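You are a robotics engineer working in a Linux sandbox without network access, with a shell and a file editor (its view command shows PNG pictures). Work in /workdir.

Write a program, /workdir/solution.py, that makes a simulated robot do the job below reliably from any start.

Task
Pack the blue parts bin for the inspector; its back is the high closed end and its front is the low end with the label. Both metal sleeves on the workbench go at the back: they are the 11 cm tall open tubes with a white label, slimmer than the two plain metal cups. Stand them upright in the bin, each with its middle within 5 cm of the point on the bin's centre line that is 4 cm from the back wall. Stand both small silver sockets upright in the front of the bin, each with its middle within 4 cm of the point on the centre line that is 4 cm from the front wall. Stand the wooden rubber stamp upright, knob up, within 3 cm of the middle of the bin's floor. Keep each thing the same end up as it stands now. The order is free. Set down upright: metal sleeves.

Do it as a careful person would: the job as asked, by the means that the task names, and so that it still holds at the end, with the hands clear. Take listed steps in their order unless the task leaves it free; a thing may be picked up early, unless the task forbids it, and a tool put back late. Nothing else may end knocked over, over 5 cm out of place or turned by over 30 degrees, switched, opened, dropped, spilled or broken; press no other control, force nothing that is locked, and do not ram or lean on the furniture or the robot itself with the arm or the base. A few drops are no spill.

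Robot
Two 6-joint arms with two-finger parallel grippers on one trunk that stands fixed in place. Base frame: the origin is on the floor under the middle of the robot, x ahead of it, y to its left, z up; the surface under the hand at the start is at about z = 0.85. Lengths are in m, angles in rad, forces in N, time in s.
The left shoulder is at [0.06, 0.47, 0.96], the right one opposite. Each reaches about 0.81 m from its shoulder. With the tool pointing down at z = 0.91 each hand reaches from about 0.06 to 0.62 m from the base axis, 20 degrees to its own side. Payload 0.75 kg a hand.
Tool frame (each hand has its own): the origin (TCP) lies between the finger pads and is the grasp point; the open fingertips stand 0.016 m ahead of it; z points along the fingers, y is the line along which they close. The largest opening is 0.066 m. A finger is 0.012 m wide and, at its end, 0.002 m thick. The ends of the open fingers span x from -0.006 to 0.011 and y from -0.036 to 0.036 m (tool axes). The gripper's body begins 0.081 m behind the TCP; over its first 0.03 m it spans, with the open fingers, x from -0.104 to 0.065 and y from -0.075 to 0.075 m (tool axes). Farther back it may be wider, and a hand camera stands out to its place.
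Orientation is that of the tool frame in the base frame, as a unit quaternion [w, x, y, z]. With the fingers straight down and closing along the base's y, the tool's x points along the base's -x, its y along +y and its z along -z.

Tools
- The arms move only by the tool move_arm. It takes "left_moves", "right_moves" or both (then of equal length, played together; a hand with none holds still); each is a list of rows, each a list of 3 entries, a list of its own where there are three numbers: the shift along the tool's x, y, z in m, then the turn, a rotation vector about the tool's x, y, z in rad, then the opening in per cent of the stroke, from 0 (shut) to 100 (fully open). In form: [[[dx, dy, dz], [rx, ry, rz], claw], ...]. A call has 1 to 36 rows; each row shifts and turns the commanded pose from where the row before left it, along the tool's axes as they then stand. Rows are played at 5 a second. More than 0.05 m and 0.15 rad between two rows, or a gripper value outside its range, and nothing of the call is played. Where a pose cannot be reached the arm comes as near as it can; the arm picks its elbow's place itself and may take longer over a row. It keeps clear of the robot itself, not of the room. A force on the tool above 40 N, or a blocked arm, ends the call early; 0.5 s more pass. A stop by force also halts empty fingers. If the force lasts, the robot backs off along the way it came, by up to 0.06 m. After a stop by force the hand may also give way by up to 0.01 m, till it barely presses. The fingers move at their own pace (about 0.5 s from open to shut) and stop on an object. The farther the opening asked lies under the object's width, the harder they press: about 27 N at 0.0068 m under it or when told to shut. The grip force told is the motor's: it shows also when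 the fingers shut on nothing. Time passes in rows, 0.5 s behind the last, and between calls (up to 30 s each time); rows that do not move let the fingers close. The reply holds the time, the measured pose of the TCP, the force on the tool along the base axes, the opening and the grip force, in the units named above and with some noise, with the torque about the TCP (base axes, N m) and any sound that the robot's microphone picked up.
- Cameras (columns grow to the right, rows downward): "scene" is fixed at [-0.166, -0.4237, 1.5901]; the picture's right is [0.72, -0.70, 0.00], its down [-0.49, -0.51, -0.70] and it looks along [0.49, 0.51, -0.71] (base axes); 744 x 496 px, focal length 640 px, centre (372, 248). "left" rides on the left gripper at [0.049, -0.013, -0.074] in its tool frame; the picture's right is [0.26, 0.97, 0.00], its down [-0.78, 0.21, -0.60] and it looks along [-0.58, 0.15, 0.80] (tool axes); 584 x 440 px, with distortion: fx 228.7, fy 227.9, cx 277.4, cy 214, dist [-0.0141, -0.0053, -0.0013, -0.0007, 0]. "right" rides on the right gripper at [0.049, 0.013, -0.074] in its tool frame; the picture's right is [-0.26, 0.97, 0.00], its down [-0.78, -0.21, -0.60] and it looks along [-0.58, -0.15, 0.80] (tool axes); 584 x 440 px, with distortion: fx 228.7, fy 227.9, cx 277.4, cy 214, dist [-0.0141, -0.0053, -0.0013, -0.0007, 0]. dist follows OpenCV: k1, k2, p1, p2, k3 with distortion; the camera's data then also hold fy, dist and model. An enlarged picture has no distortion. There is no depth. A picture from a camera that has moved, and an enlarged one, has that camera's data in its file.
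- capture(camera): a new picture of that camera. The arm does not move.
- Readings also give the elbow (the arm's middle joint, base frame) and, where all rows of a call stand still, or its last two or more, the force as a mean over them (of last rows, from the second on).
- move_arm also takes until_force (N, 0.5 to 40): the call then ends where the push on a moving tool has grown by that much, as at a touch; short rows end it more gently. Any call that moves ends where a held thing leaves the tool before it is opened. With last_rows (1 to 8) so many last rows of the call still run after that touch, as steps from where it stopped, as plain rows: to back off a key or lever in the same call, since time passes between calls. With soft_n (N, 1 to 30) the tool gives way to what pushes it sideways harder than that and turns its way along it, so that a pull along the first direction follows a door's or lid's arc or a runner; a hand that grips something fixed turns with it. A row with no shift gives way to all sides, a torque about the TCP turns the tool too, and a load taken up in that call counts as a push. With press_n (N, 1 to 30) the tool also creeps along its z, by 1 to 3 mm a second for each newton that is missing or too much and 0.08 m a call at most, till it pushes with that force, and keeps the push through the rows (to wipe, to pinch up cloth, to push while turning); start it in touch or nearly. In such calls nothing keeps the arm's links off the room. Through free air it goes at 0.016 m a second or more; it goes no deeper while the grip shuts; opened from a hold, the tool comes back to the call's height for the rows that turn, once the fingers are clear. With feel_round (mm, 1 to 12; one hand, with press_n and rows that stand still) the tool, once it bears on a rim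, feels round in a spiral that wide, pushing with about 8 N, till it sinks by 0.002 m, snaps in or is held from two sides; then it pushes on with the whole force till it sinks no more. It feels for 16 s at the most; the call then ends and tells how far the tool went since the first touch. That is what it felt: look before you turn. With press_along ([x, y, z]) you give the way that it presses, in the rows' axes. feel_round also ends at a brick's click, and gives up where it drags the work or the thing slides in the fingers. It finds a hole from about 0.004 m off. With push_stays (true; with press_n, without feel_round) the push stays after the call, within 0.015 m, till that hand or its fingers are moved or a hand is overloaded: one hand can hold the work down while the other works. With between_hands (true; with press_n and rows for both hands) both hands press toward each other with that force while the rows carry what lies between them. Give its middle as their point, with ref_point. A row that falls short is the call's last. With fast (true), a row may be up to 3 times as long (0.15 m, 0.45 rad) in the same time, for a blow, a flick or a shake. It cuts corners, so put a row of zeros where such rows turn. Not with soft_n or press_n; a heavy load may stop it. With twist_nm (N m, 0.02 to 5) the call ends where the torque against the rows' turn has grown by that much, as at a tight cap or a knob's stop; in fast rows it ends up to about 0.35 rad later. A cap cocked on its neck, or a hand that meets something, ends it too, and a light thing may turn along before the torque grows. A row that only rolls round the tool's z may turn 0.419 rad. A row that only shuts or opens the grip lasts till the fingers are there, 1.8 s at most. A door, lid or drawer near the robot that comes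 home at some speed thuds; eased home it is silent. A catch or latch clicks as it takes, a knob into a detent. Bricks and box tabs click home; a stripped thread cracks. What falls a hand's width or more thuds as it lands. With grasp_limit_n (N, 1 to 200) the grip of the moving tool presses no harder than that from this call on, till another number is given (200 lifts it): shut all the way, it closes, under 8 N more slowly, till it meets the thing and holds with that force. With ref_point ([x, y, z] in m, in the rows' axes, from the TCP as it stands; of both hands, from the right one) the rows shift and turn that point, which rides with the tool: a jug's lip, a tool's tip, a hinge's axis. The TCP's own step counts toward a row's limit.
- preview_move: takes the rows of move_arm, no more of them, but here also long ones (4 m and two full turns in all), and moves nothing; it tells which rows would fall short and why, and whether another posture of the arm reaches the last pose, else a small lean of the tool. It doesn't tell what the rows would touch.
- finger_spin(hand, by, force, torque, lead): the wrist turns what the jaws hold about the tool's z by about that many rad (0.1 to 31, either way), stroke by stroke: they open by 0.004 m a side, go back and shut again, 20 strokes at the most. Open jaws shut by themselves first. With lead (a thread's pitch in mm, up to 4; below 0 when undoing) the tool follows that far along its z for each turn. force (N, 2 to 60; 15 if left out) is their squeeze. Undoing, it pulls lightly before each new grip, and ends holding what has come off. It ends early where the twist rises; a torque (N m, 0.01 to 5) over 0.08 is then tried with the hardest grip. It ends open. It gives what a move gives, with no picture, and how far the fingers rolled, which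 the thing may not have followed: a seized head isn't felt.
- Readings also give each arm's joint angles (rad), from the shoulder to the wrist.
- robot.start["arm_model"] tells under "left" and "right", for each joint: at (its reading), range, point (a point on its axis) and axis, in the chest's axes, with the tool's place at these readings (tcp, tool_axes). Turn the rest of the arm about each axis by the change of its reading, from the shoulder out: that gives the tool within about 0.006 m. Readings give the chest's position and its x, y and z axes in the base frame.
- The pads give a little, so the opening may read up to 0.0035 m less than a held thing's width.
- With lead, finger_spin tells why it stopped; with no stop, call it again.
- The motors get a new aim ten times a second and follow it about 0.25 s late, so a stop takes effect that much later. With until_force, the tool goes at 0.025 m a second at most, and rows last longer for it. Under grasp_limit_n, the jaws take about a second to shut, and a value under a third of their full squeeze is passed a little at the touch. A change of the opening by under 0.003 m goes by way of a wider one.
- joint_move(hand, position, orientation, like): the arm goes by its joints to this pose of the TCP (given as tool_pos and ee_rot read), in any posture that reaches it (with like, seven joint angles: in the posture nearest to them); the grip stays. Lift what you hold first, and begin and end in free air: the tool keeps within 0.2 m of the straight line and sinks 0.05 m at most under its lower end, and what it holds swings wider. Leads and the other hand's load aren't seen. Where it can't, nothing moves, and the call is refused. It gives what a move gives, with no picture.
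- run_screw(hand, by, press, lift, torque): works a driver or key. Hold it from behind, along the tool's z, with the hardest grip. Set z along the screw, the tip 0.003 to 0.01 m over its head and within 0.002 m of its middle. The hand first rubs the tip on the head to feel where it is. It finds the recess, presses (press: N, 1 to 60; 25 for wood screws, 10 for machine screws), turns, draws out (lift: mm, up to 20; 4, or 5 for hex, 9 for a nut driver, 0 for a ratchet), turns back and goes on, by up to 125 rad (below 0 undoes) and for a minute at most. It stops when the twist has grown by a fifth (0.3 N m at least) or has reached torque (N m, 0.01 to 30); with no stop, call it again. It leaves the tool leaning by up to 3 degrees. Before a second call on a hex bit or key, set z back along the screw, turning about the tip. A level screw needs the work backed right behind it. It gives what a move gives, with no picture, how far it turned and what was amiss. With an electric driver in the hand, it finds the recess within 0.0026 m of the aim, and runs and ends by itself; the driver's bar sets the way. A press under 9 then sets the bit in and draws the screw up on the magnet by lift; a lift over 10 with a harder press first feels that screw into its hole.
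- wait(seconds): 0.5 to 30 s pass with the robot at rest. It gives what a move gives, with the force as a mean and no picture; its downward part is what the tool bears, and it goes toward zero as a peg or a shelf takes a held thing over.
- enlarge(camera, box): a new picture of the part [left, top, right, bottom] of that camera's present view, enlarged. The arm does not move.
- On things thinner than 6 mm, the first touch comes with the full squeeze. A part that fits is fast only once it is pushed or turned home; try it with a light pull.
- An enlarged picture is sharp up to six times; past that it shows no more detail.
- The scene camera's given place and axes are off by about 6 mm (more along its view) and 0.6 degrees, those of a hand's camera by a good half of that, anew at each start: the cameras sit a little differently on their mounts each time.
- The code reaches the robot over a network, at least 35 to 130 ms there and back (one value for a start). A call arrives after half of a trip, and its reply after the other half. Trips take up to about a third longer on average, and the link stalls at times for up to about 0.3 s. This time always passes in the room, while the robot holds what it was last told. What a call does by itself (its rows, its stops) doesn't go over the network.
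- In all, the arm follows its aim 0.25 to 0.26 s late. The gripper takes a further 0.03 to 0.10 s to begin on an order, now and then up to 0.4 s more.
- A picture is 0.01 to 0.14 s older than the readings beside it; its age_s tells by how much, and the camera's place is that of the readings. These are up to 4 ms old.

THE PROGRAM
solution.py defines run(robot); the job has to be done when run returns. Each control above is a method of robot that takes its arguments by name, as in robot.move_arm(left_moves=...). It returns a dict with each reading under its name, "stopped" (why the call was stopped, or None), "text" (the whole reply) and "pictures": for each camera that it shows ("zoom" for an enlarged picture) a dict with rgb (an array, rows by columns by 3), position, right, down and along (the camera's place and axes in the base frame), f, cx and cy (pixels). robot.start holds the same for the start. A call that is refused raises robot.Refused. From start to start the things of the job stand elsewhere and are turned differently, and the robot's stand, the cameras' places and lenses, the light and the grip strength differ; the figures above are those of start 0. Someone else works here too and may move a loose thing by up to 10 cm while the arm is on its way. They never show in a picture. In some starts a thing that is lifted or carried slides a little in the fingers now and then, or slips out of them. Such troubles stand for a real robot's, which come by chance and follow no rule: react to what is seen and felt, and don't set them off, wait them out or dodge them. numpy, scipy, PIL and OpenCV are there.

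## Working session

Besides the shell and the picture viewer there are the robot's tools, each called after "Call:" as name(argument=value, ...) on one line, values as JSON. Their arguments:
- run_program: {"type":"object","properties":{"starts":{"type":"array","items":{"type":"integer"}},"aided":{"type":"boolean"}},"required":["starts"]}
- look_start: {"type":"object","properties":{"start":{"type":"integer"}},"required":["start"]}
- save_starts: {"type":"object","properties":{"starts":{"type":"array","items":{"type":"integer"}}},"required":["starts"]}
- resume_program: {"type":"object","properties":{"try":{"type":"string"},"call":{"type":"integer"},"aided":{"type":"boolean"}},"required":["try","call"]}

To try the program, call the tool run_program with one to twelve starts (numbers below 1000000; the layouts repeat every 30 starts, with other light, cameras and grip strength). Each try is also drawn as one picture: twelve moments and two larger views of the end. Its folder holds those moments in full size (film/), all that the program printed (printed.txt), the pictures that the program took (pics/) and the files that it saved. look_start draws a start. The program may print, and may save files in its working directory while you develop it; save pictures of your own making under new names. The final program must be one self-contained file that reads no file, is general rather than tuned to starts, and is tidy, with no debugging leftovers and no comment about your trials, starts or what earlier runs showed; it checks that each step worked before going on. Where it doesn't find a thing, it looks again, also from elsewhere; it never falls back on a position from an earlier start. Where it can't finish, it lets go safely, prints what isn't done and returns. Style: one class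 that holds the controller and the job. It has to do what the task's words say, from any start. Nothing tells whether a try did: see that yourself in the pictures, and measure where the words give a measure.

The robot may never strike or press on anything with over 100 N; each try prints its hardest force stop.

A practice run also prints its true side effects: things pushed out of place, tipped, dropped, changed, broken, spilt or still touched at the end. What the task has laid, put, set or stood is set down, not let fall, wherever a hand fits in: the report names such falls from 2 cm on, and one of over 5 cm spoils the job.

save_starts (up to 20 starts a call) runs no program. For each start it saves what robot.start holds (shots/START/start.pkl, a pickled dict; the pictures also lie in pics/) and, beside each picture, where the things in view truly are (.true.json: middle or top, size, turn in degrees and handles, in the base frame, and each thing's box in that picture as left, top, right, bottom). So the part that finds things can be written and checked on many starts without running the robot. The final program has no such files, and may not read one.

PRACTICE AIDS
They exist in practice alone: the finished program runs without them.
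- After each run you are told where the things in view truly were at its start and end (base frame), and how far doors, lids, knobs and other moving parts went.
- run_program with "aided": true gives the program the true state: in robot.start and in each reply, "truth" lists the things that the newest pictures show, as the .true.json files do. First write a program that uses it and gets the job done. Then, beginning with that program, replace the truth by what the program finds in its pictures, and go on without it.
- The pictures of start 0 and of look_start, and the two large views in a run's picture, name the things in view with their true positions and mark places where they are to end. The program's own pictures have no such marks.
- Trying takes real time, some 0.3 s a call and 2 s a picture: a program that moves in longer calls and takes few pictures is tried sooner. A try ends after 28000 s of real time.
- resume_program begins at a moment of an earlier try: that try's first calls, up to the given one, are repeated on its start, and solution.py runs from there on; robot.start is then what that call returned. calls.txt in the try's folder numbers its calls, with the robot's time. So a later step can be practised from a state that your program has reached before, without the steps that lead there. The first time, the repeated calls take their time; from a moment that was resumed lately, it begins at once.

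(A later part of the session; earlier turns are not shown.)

View /workdir/dev/m1.jpg

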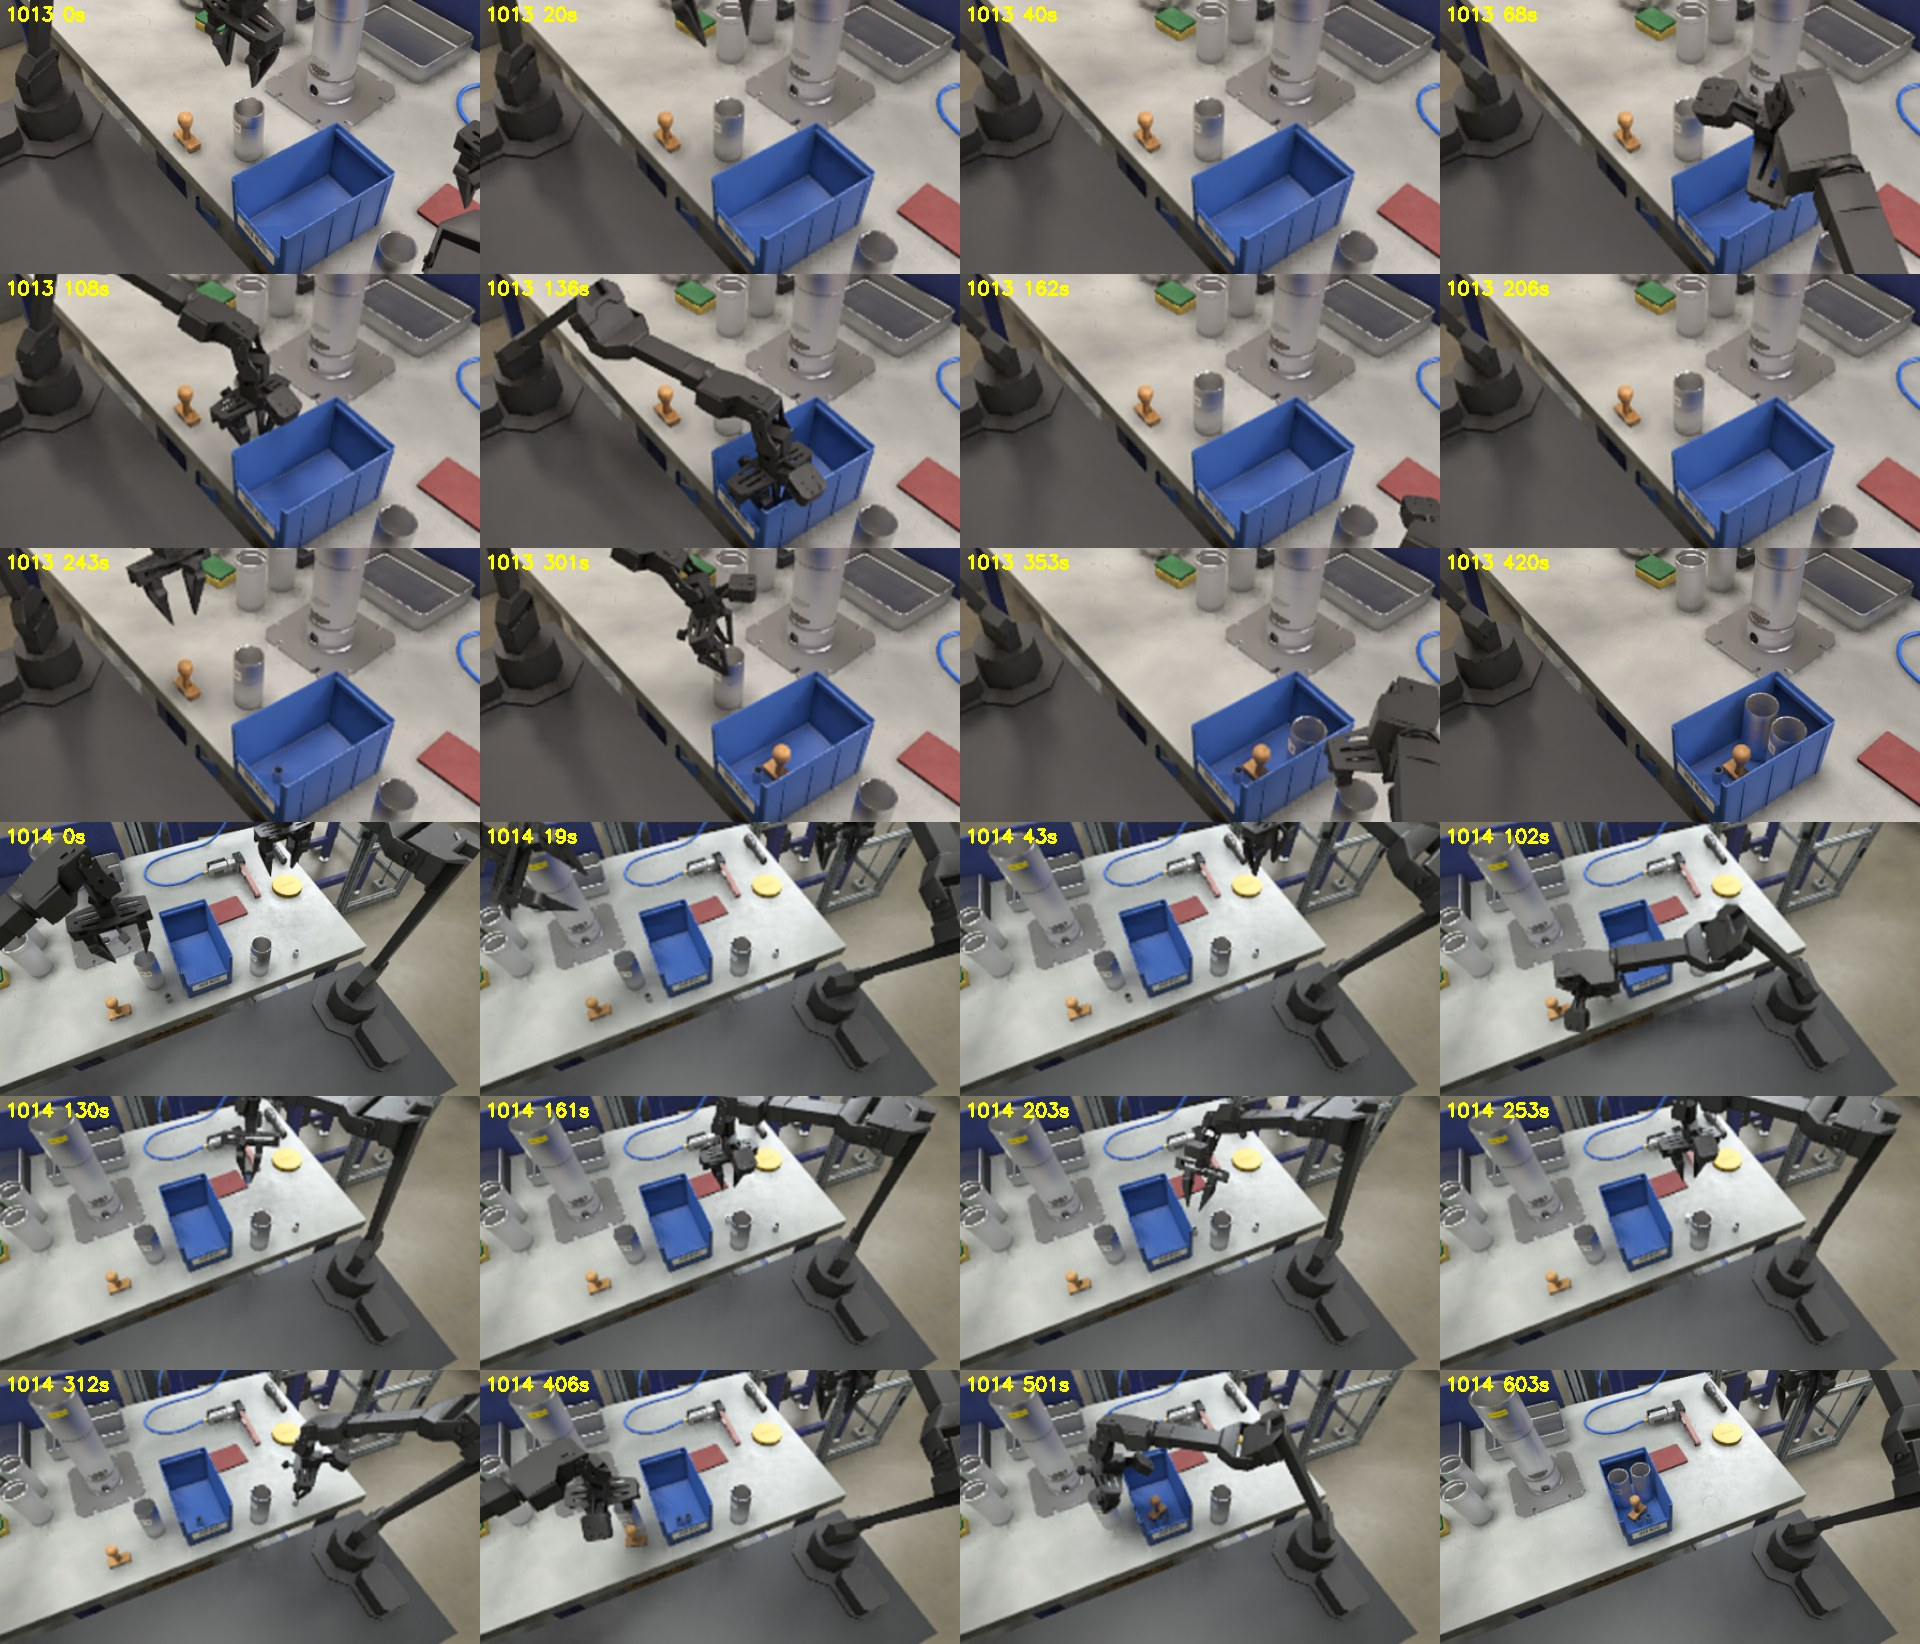

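View /workdir/dev/m2.jpg

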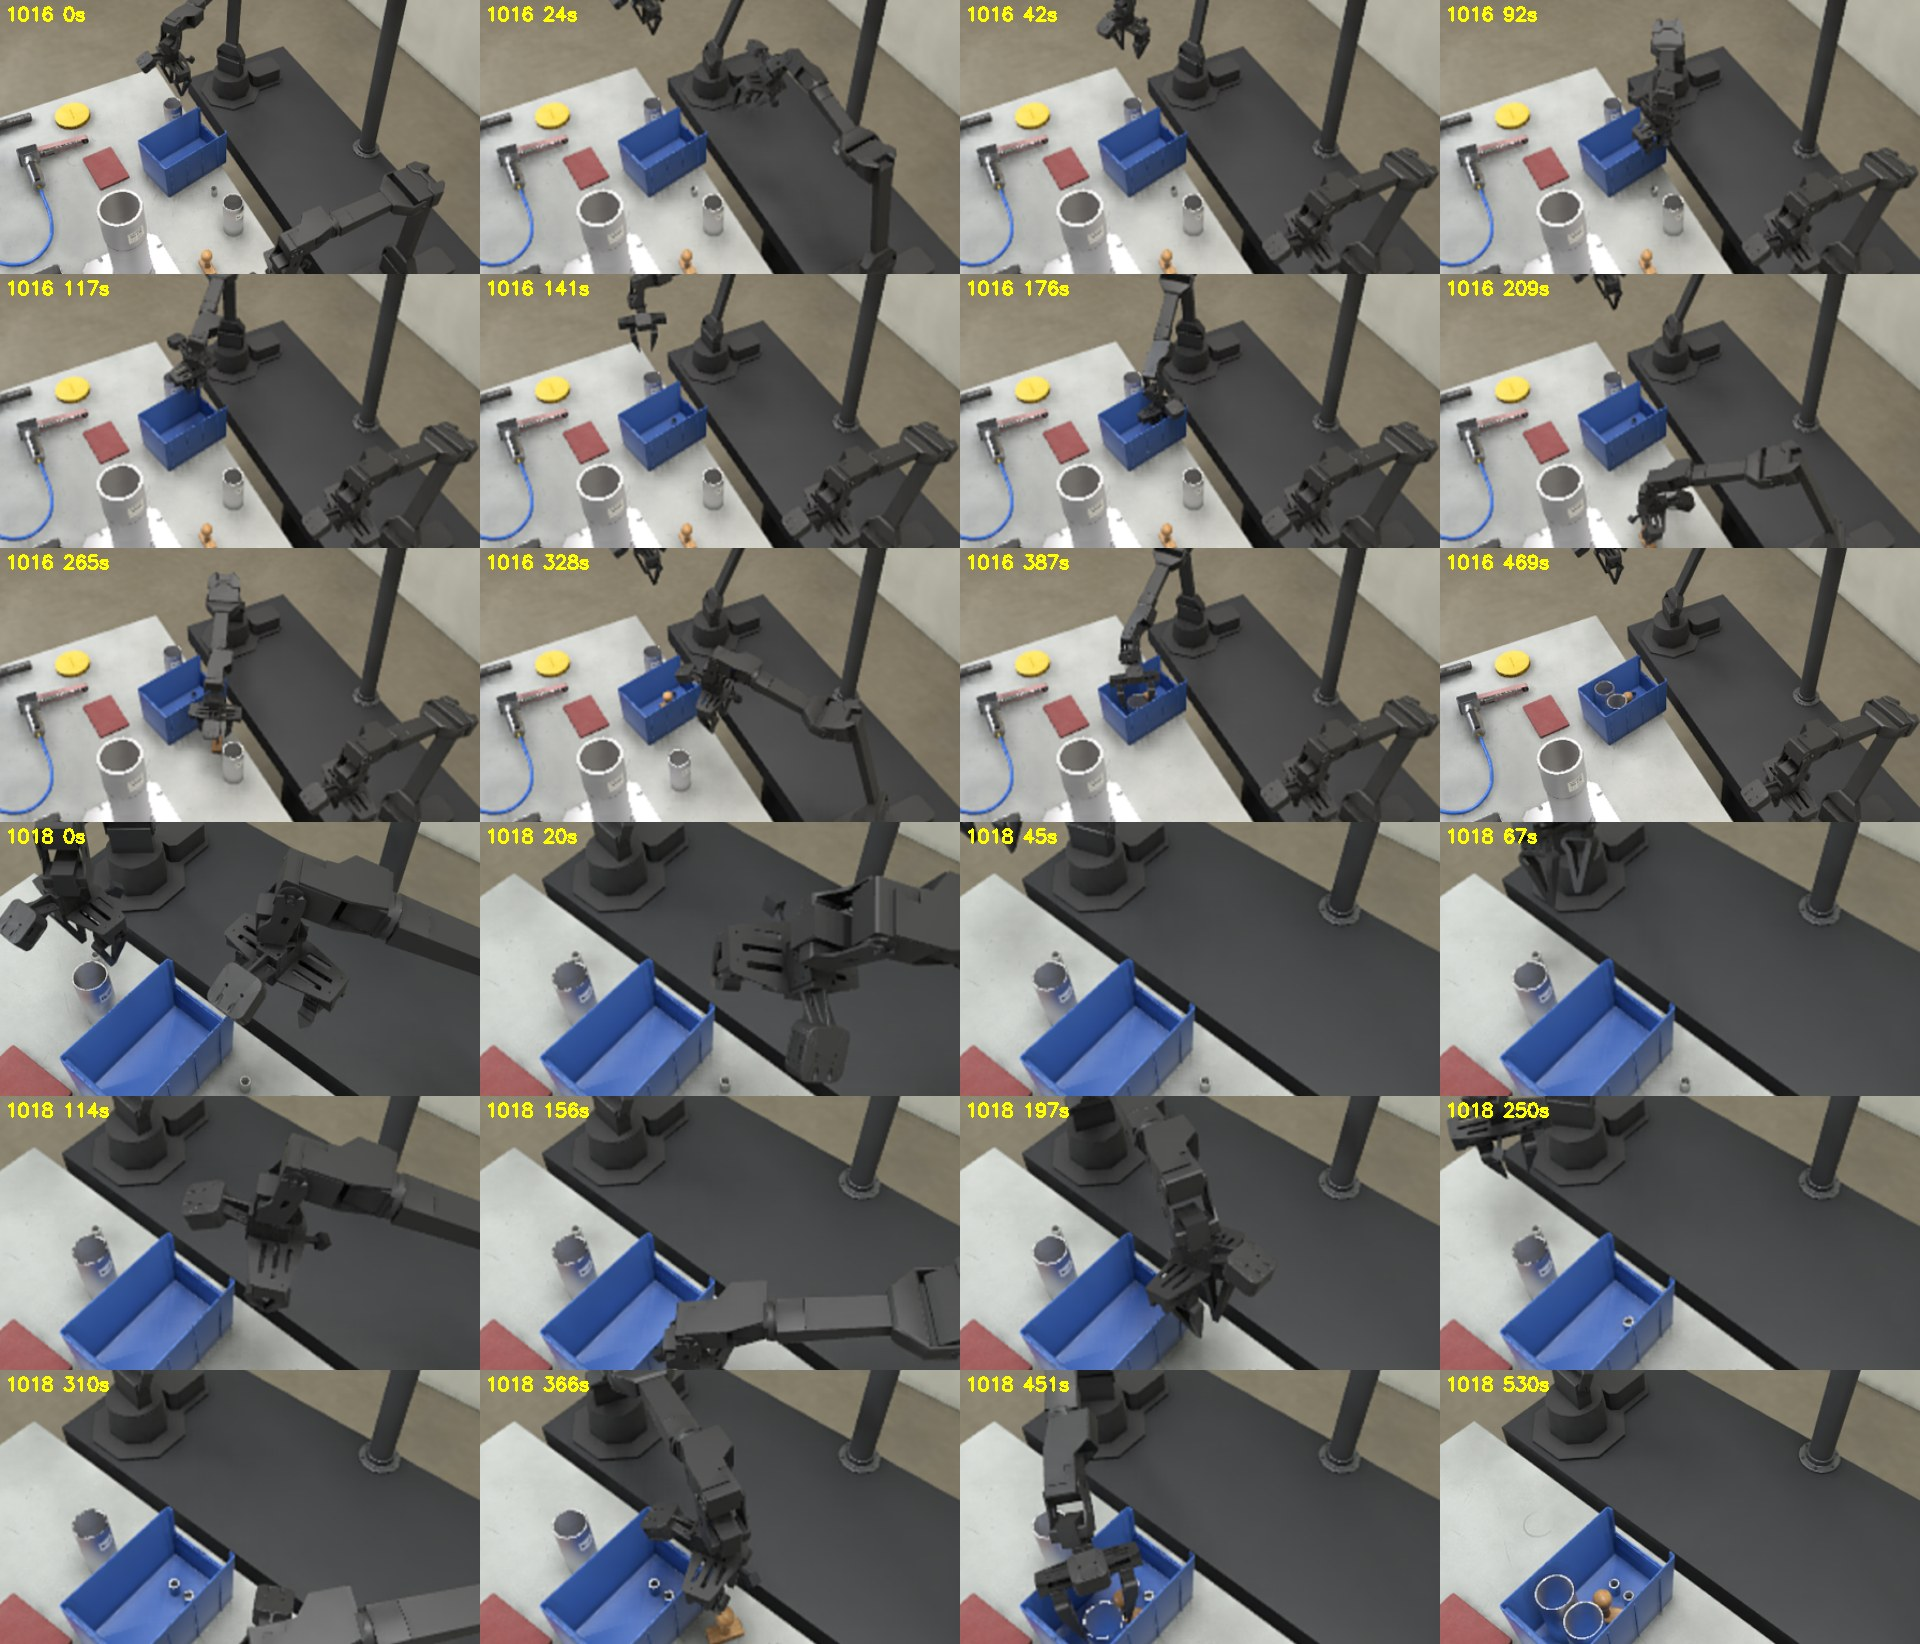

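View /workdir/dev/m3.jpg

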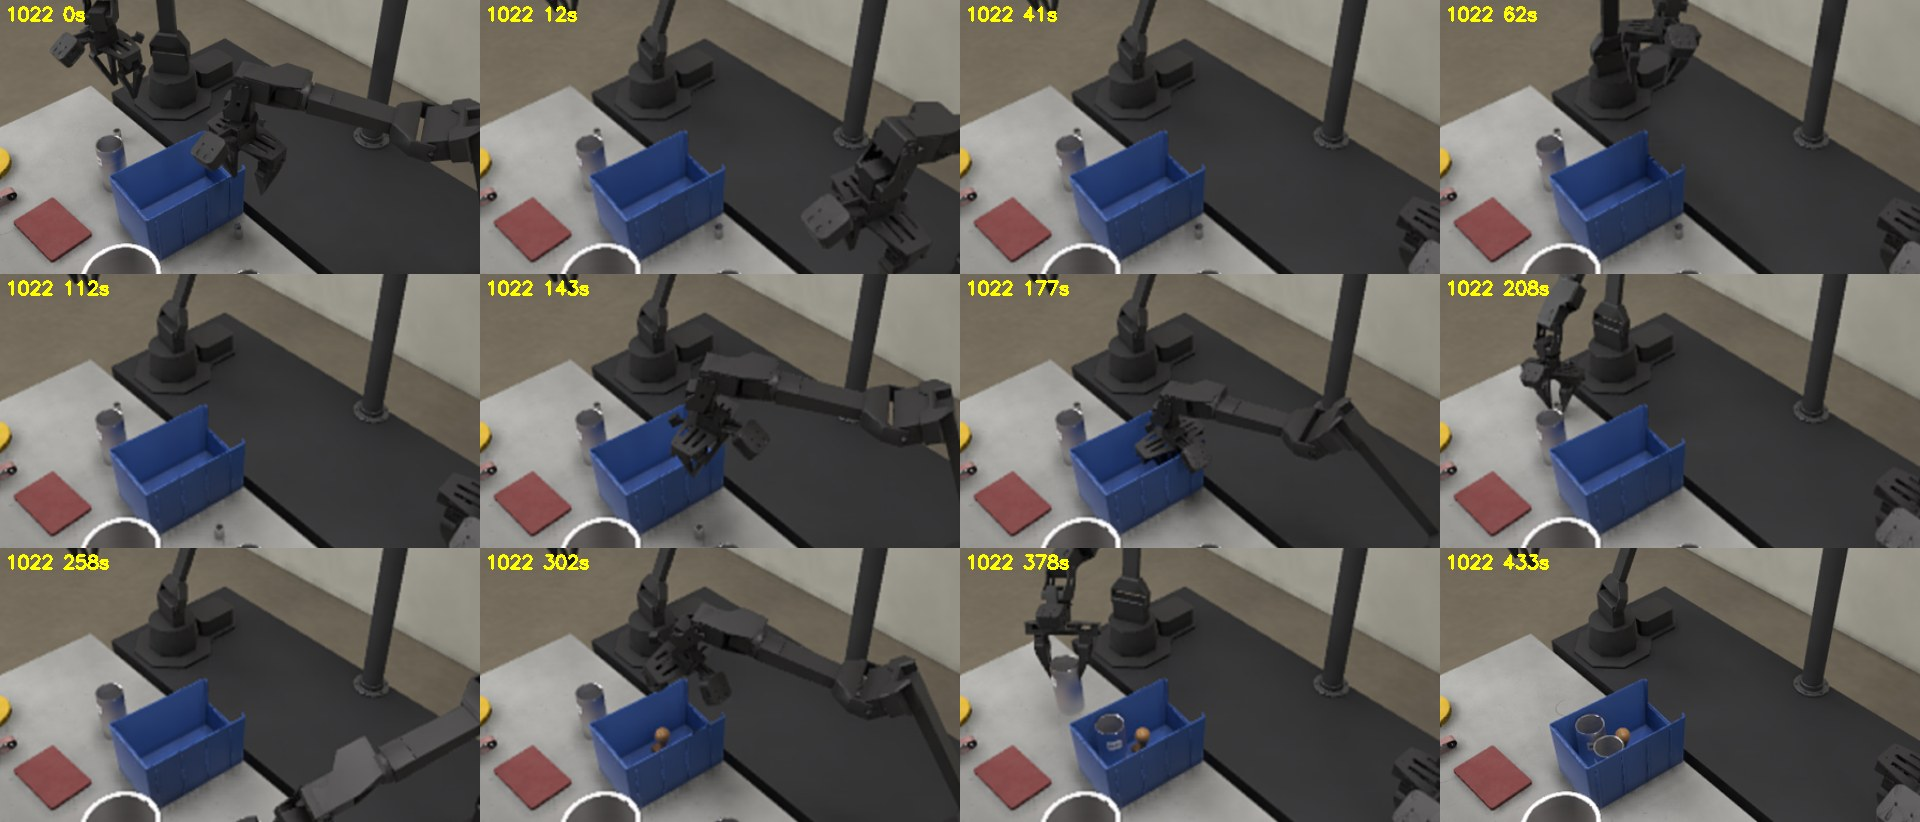

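```bash
cd /workdir && python - <<'EOF'
import glob,cv2,numpy as np,os
R=[]
for s,k in ((1013,0),(1014,0),(1014,3),(1018,0)):
    F=sorted(glob.glob(f'runs/025_start{s}/pics/*.png'))
    Z=[i for i,f in enumerate(F) if 'zoom' in f]
    i=Z[k]
    print(s,[os.path.basename(f) for f in F[max(0,i-16):i+1]])
EOF
sed -n 88,107p runs/025_start1013/calls.txt | cut -c1-70; echo; sed -n 84,109p runs/025_start1014/calls.txt | cut -c1-70; echo;  sed -n 262,287p runs/025_start1014/calls.txt | cut -c1-70
```

```text
1013 ['047_right.png', '049_right.png', '052_right.png', '054_right.png', '058_left.png', '062_left.png', '065_left.png', '080_left.png', '088_left.png', '101_left.png', '108_right.png', '111_right.png', '115_right.png', '121_right.png', '124_right.png', '126_right.png', '127_zoom.png']
1014 ['052_right.png', '054_right.png', '057_right.png', '060_right.png', '064_right.png', '079_right.png', '081_right.png', '090_right.png', '102_right.png', '108_right.png', '112_right.png', '115_right.png', '122_right.png', '125_right.png', '127_right.png', '129_right.png', '130_zoom.png']
1014 ['228_right.png', '231_right.png', '234_right.png', '247_right.png', '254_right.png', '265_right.png', '272_left.png', '275_left.png', '279_left.png', '291_left.png', '298_left.png', '311_left.png', '316_left.png', '318_left.png', '320_left.png', '322_left.png', '323_zoom.png']
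1018 ['035_right.png', '037_right.png', '039_right.png', '042_right.png', '044_right.png', '047_right.png', '049_right.png', '052_right.png', '054_right.png', '057_right.png', '060_right.png', '064_right.png', '072_left.png', '074_left.png', '077_left.png', '080_left.png', '081_zoom.png']
88 155.7 s move_arm
89 155.8 s capture
90 157.3 s move_arm
91 158.7 s move_arm
92 158.8 s capture
93 160.3 s move_arm
94 161.7 s move_arm
95 161.9 s capture
96 162.9 s move_arm
97 164.2 s move_arm
98 165.4 s move_arm
99 166.2 s move_arm
100 169.2 s move_arm
101 169.4 s capture
102 173.3 s move_arm
103 173.5 s capture
104 180.0 s move_arm
105 180.1 s capture
106 180.2 s enlarge
107 184.1 s move_arm

84 148.9 s capture
85 150.1 s move_arm
86 151.3 s move_arm
87 152.9 s move_arm
88 160.1 s move_arm
89 160.2 s capture
90 161.4 s move_arm
91 162.9 s move_arm
92 163.0 s capture
93 164.4 s move_arm
94 165.7 s move_arm
95 165.8 s capture
96 166.8 s move_arm
97 167.9 s move_arm
98 169.1 s move_arm
99 169.9 s move_arm
100 177.4 s move_arm
101 177.5 s capture
102 180.3 s move_arm
103 180.3 s capture
104 182.9 s move_arm
105 182.9 s capture
106 189.4 s move_arm
107 189.4 s capture
108 189.5 s enlarge
109 192.1 s move_arm

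262 390.1 s capture
263 392.3 s move_arm
264 393.2 s move_arm
265 394.2 s move_arm
266 395.5 s move_arm
267 396.3 s move_arm
268 397.0 s move_arm
269 397.8 s move_arm
270 398.7 s move_arm
271 400.9 s move_arm
272 402.3 s move_arm
273 403.6 s move_arm
274 404.8 s move_arm
275 404.8 s capture
276 406.0 s move_arm
277 407.2 s move_arm
278 412.9 s move_arm
279 413.0 s capture
280 415.6 s move_arm
281 415.6 s capture
282 418.2 s move_arm
283 418.2 s capture
284 423.6 s move_arm
285 423.6 s capture
286 423.7 s enlarge
287 426.3 s move_arm
```

```bash
cd /workdir && python - <<'EOF'
import cv2,numpy as np
S=[(1013,['108_right','111_right','115_right','127_zoom']),(1014,['108_right','112_right','115_right','130_zoom']),(1014,['298_left','311_left','318_left','323_zoom'])]
R=[]
for s,L in S:
    T=[]
    for n in L:
        im=cv2.resize(cv2.imread(f'runs/025_start{s}/pics/{n}.png'),(480,362)); cv2.putText(im,f'{s} {n}',(5,22),0,0.7,(0,255,255),2); T.append(im)
    R.append(np.hstack(T))
cv2.imwrite('dev/m4.jpg',np.vstack(R),[1,90])
EOF
```

```text
(no output)
```

View /workdir/dev/m4.jpg

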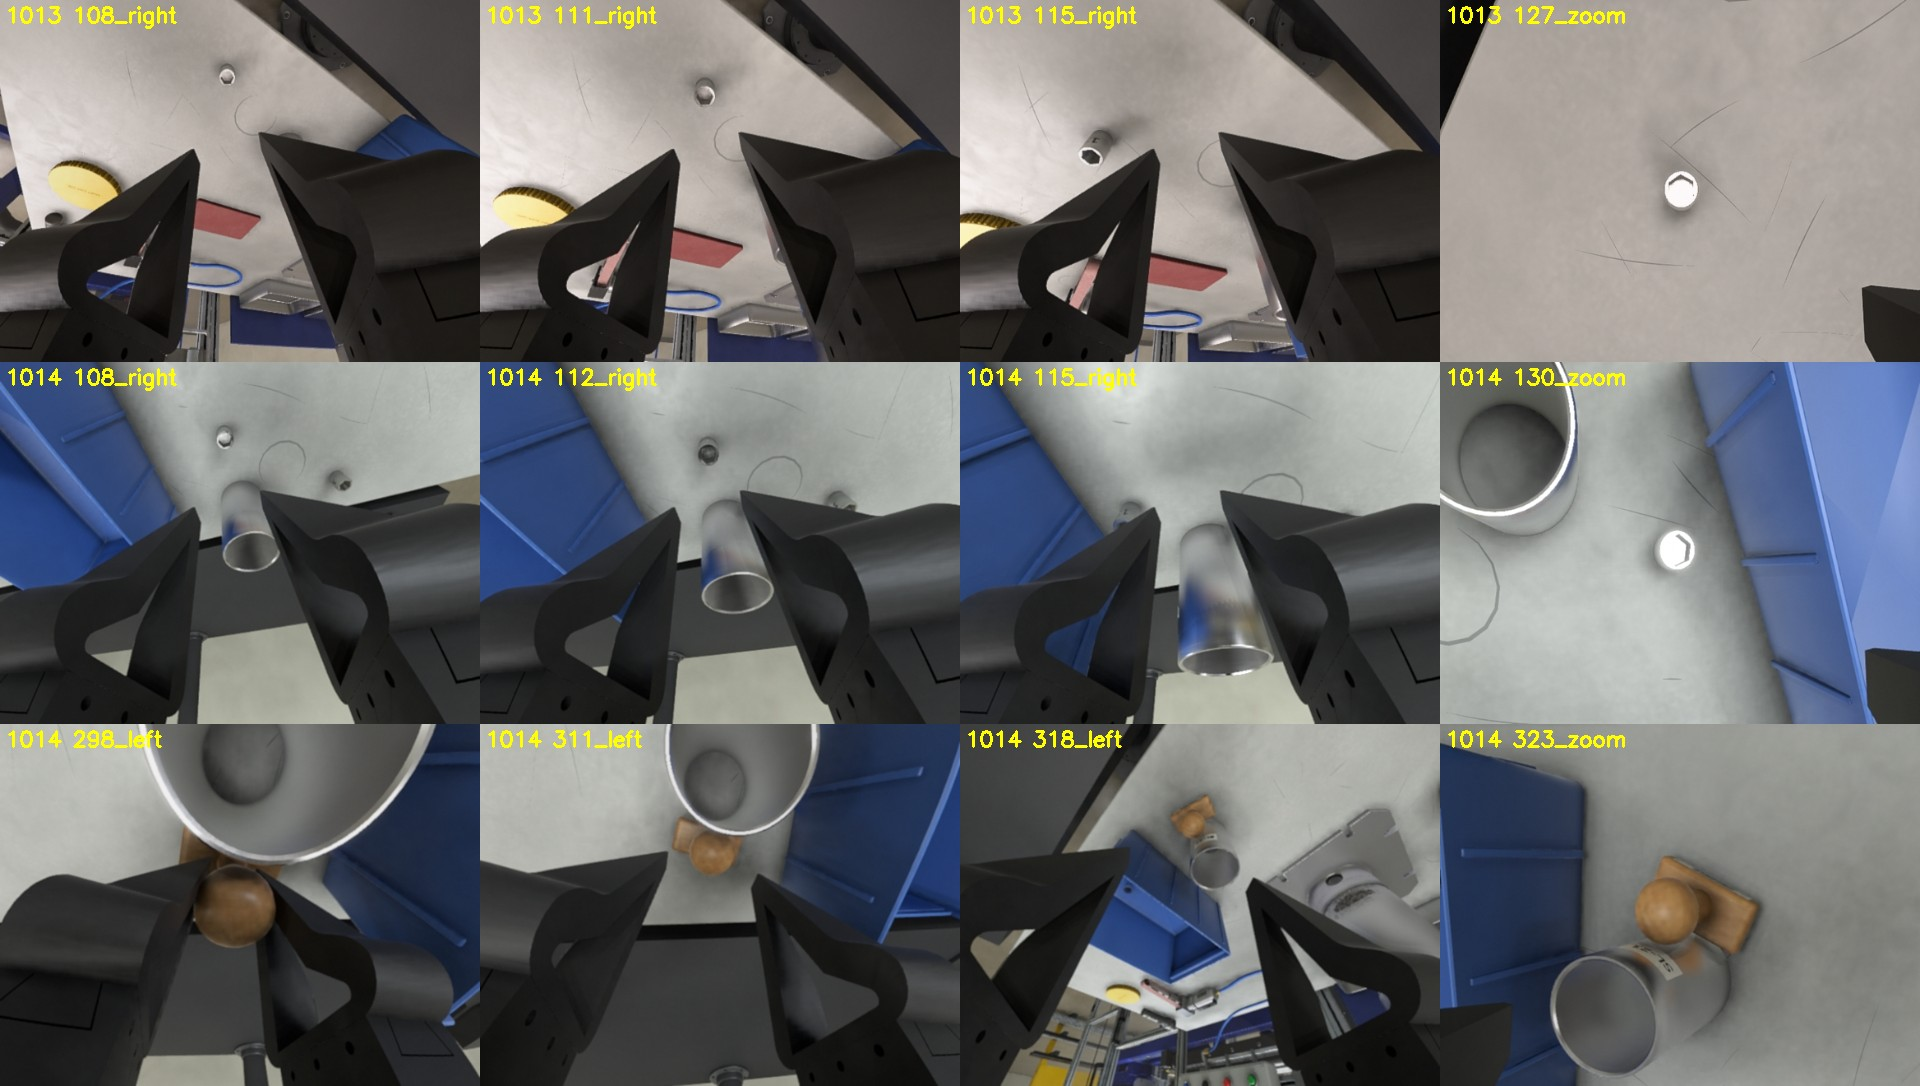

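```bash
cd /workdir && cmp solution.py runs/025_start1023/solution.py && echo same && grep -nE "^(import|from) " solution.py; grep -nE "\bopen\(|pickle|imread|imwrite|truth|sys\.|os\.|TODO|debug" solution.py; grep -n "print(" solution.py; grep -c "^class " solution.py
```

```text
same
6:from functools import cache
7:from itertools import product
8:from types import SimpleNamespace
10:import cv2
11:import numpy as np
12:from scipy.spatial.transform import Rotation
1319:            print(f"A {thing.kind} has to be stood upright again.")
1499:                print(f"A {thing.kind} has slipped out of the {hand} hand.")
1541:                print(f"A {thing.kind} is missing; looking for it.")
1576:            print("Not done: the bin was not found, nothing is packed.")
1578:            print(f"Not done: not standing in its place in the bin: {', '.join(left)}.")
1580:            print("The bin is packed.")
1
```

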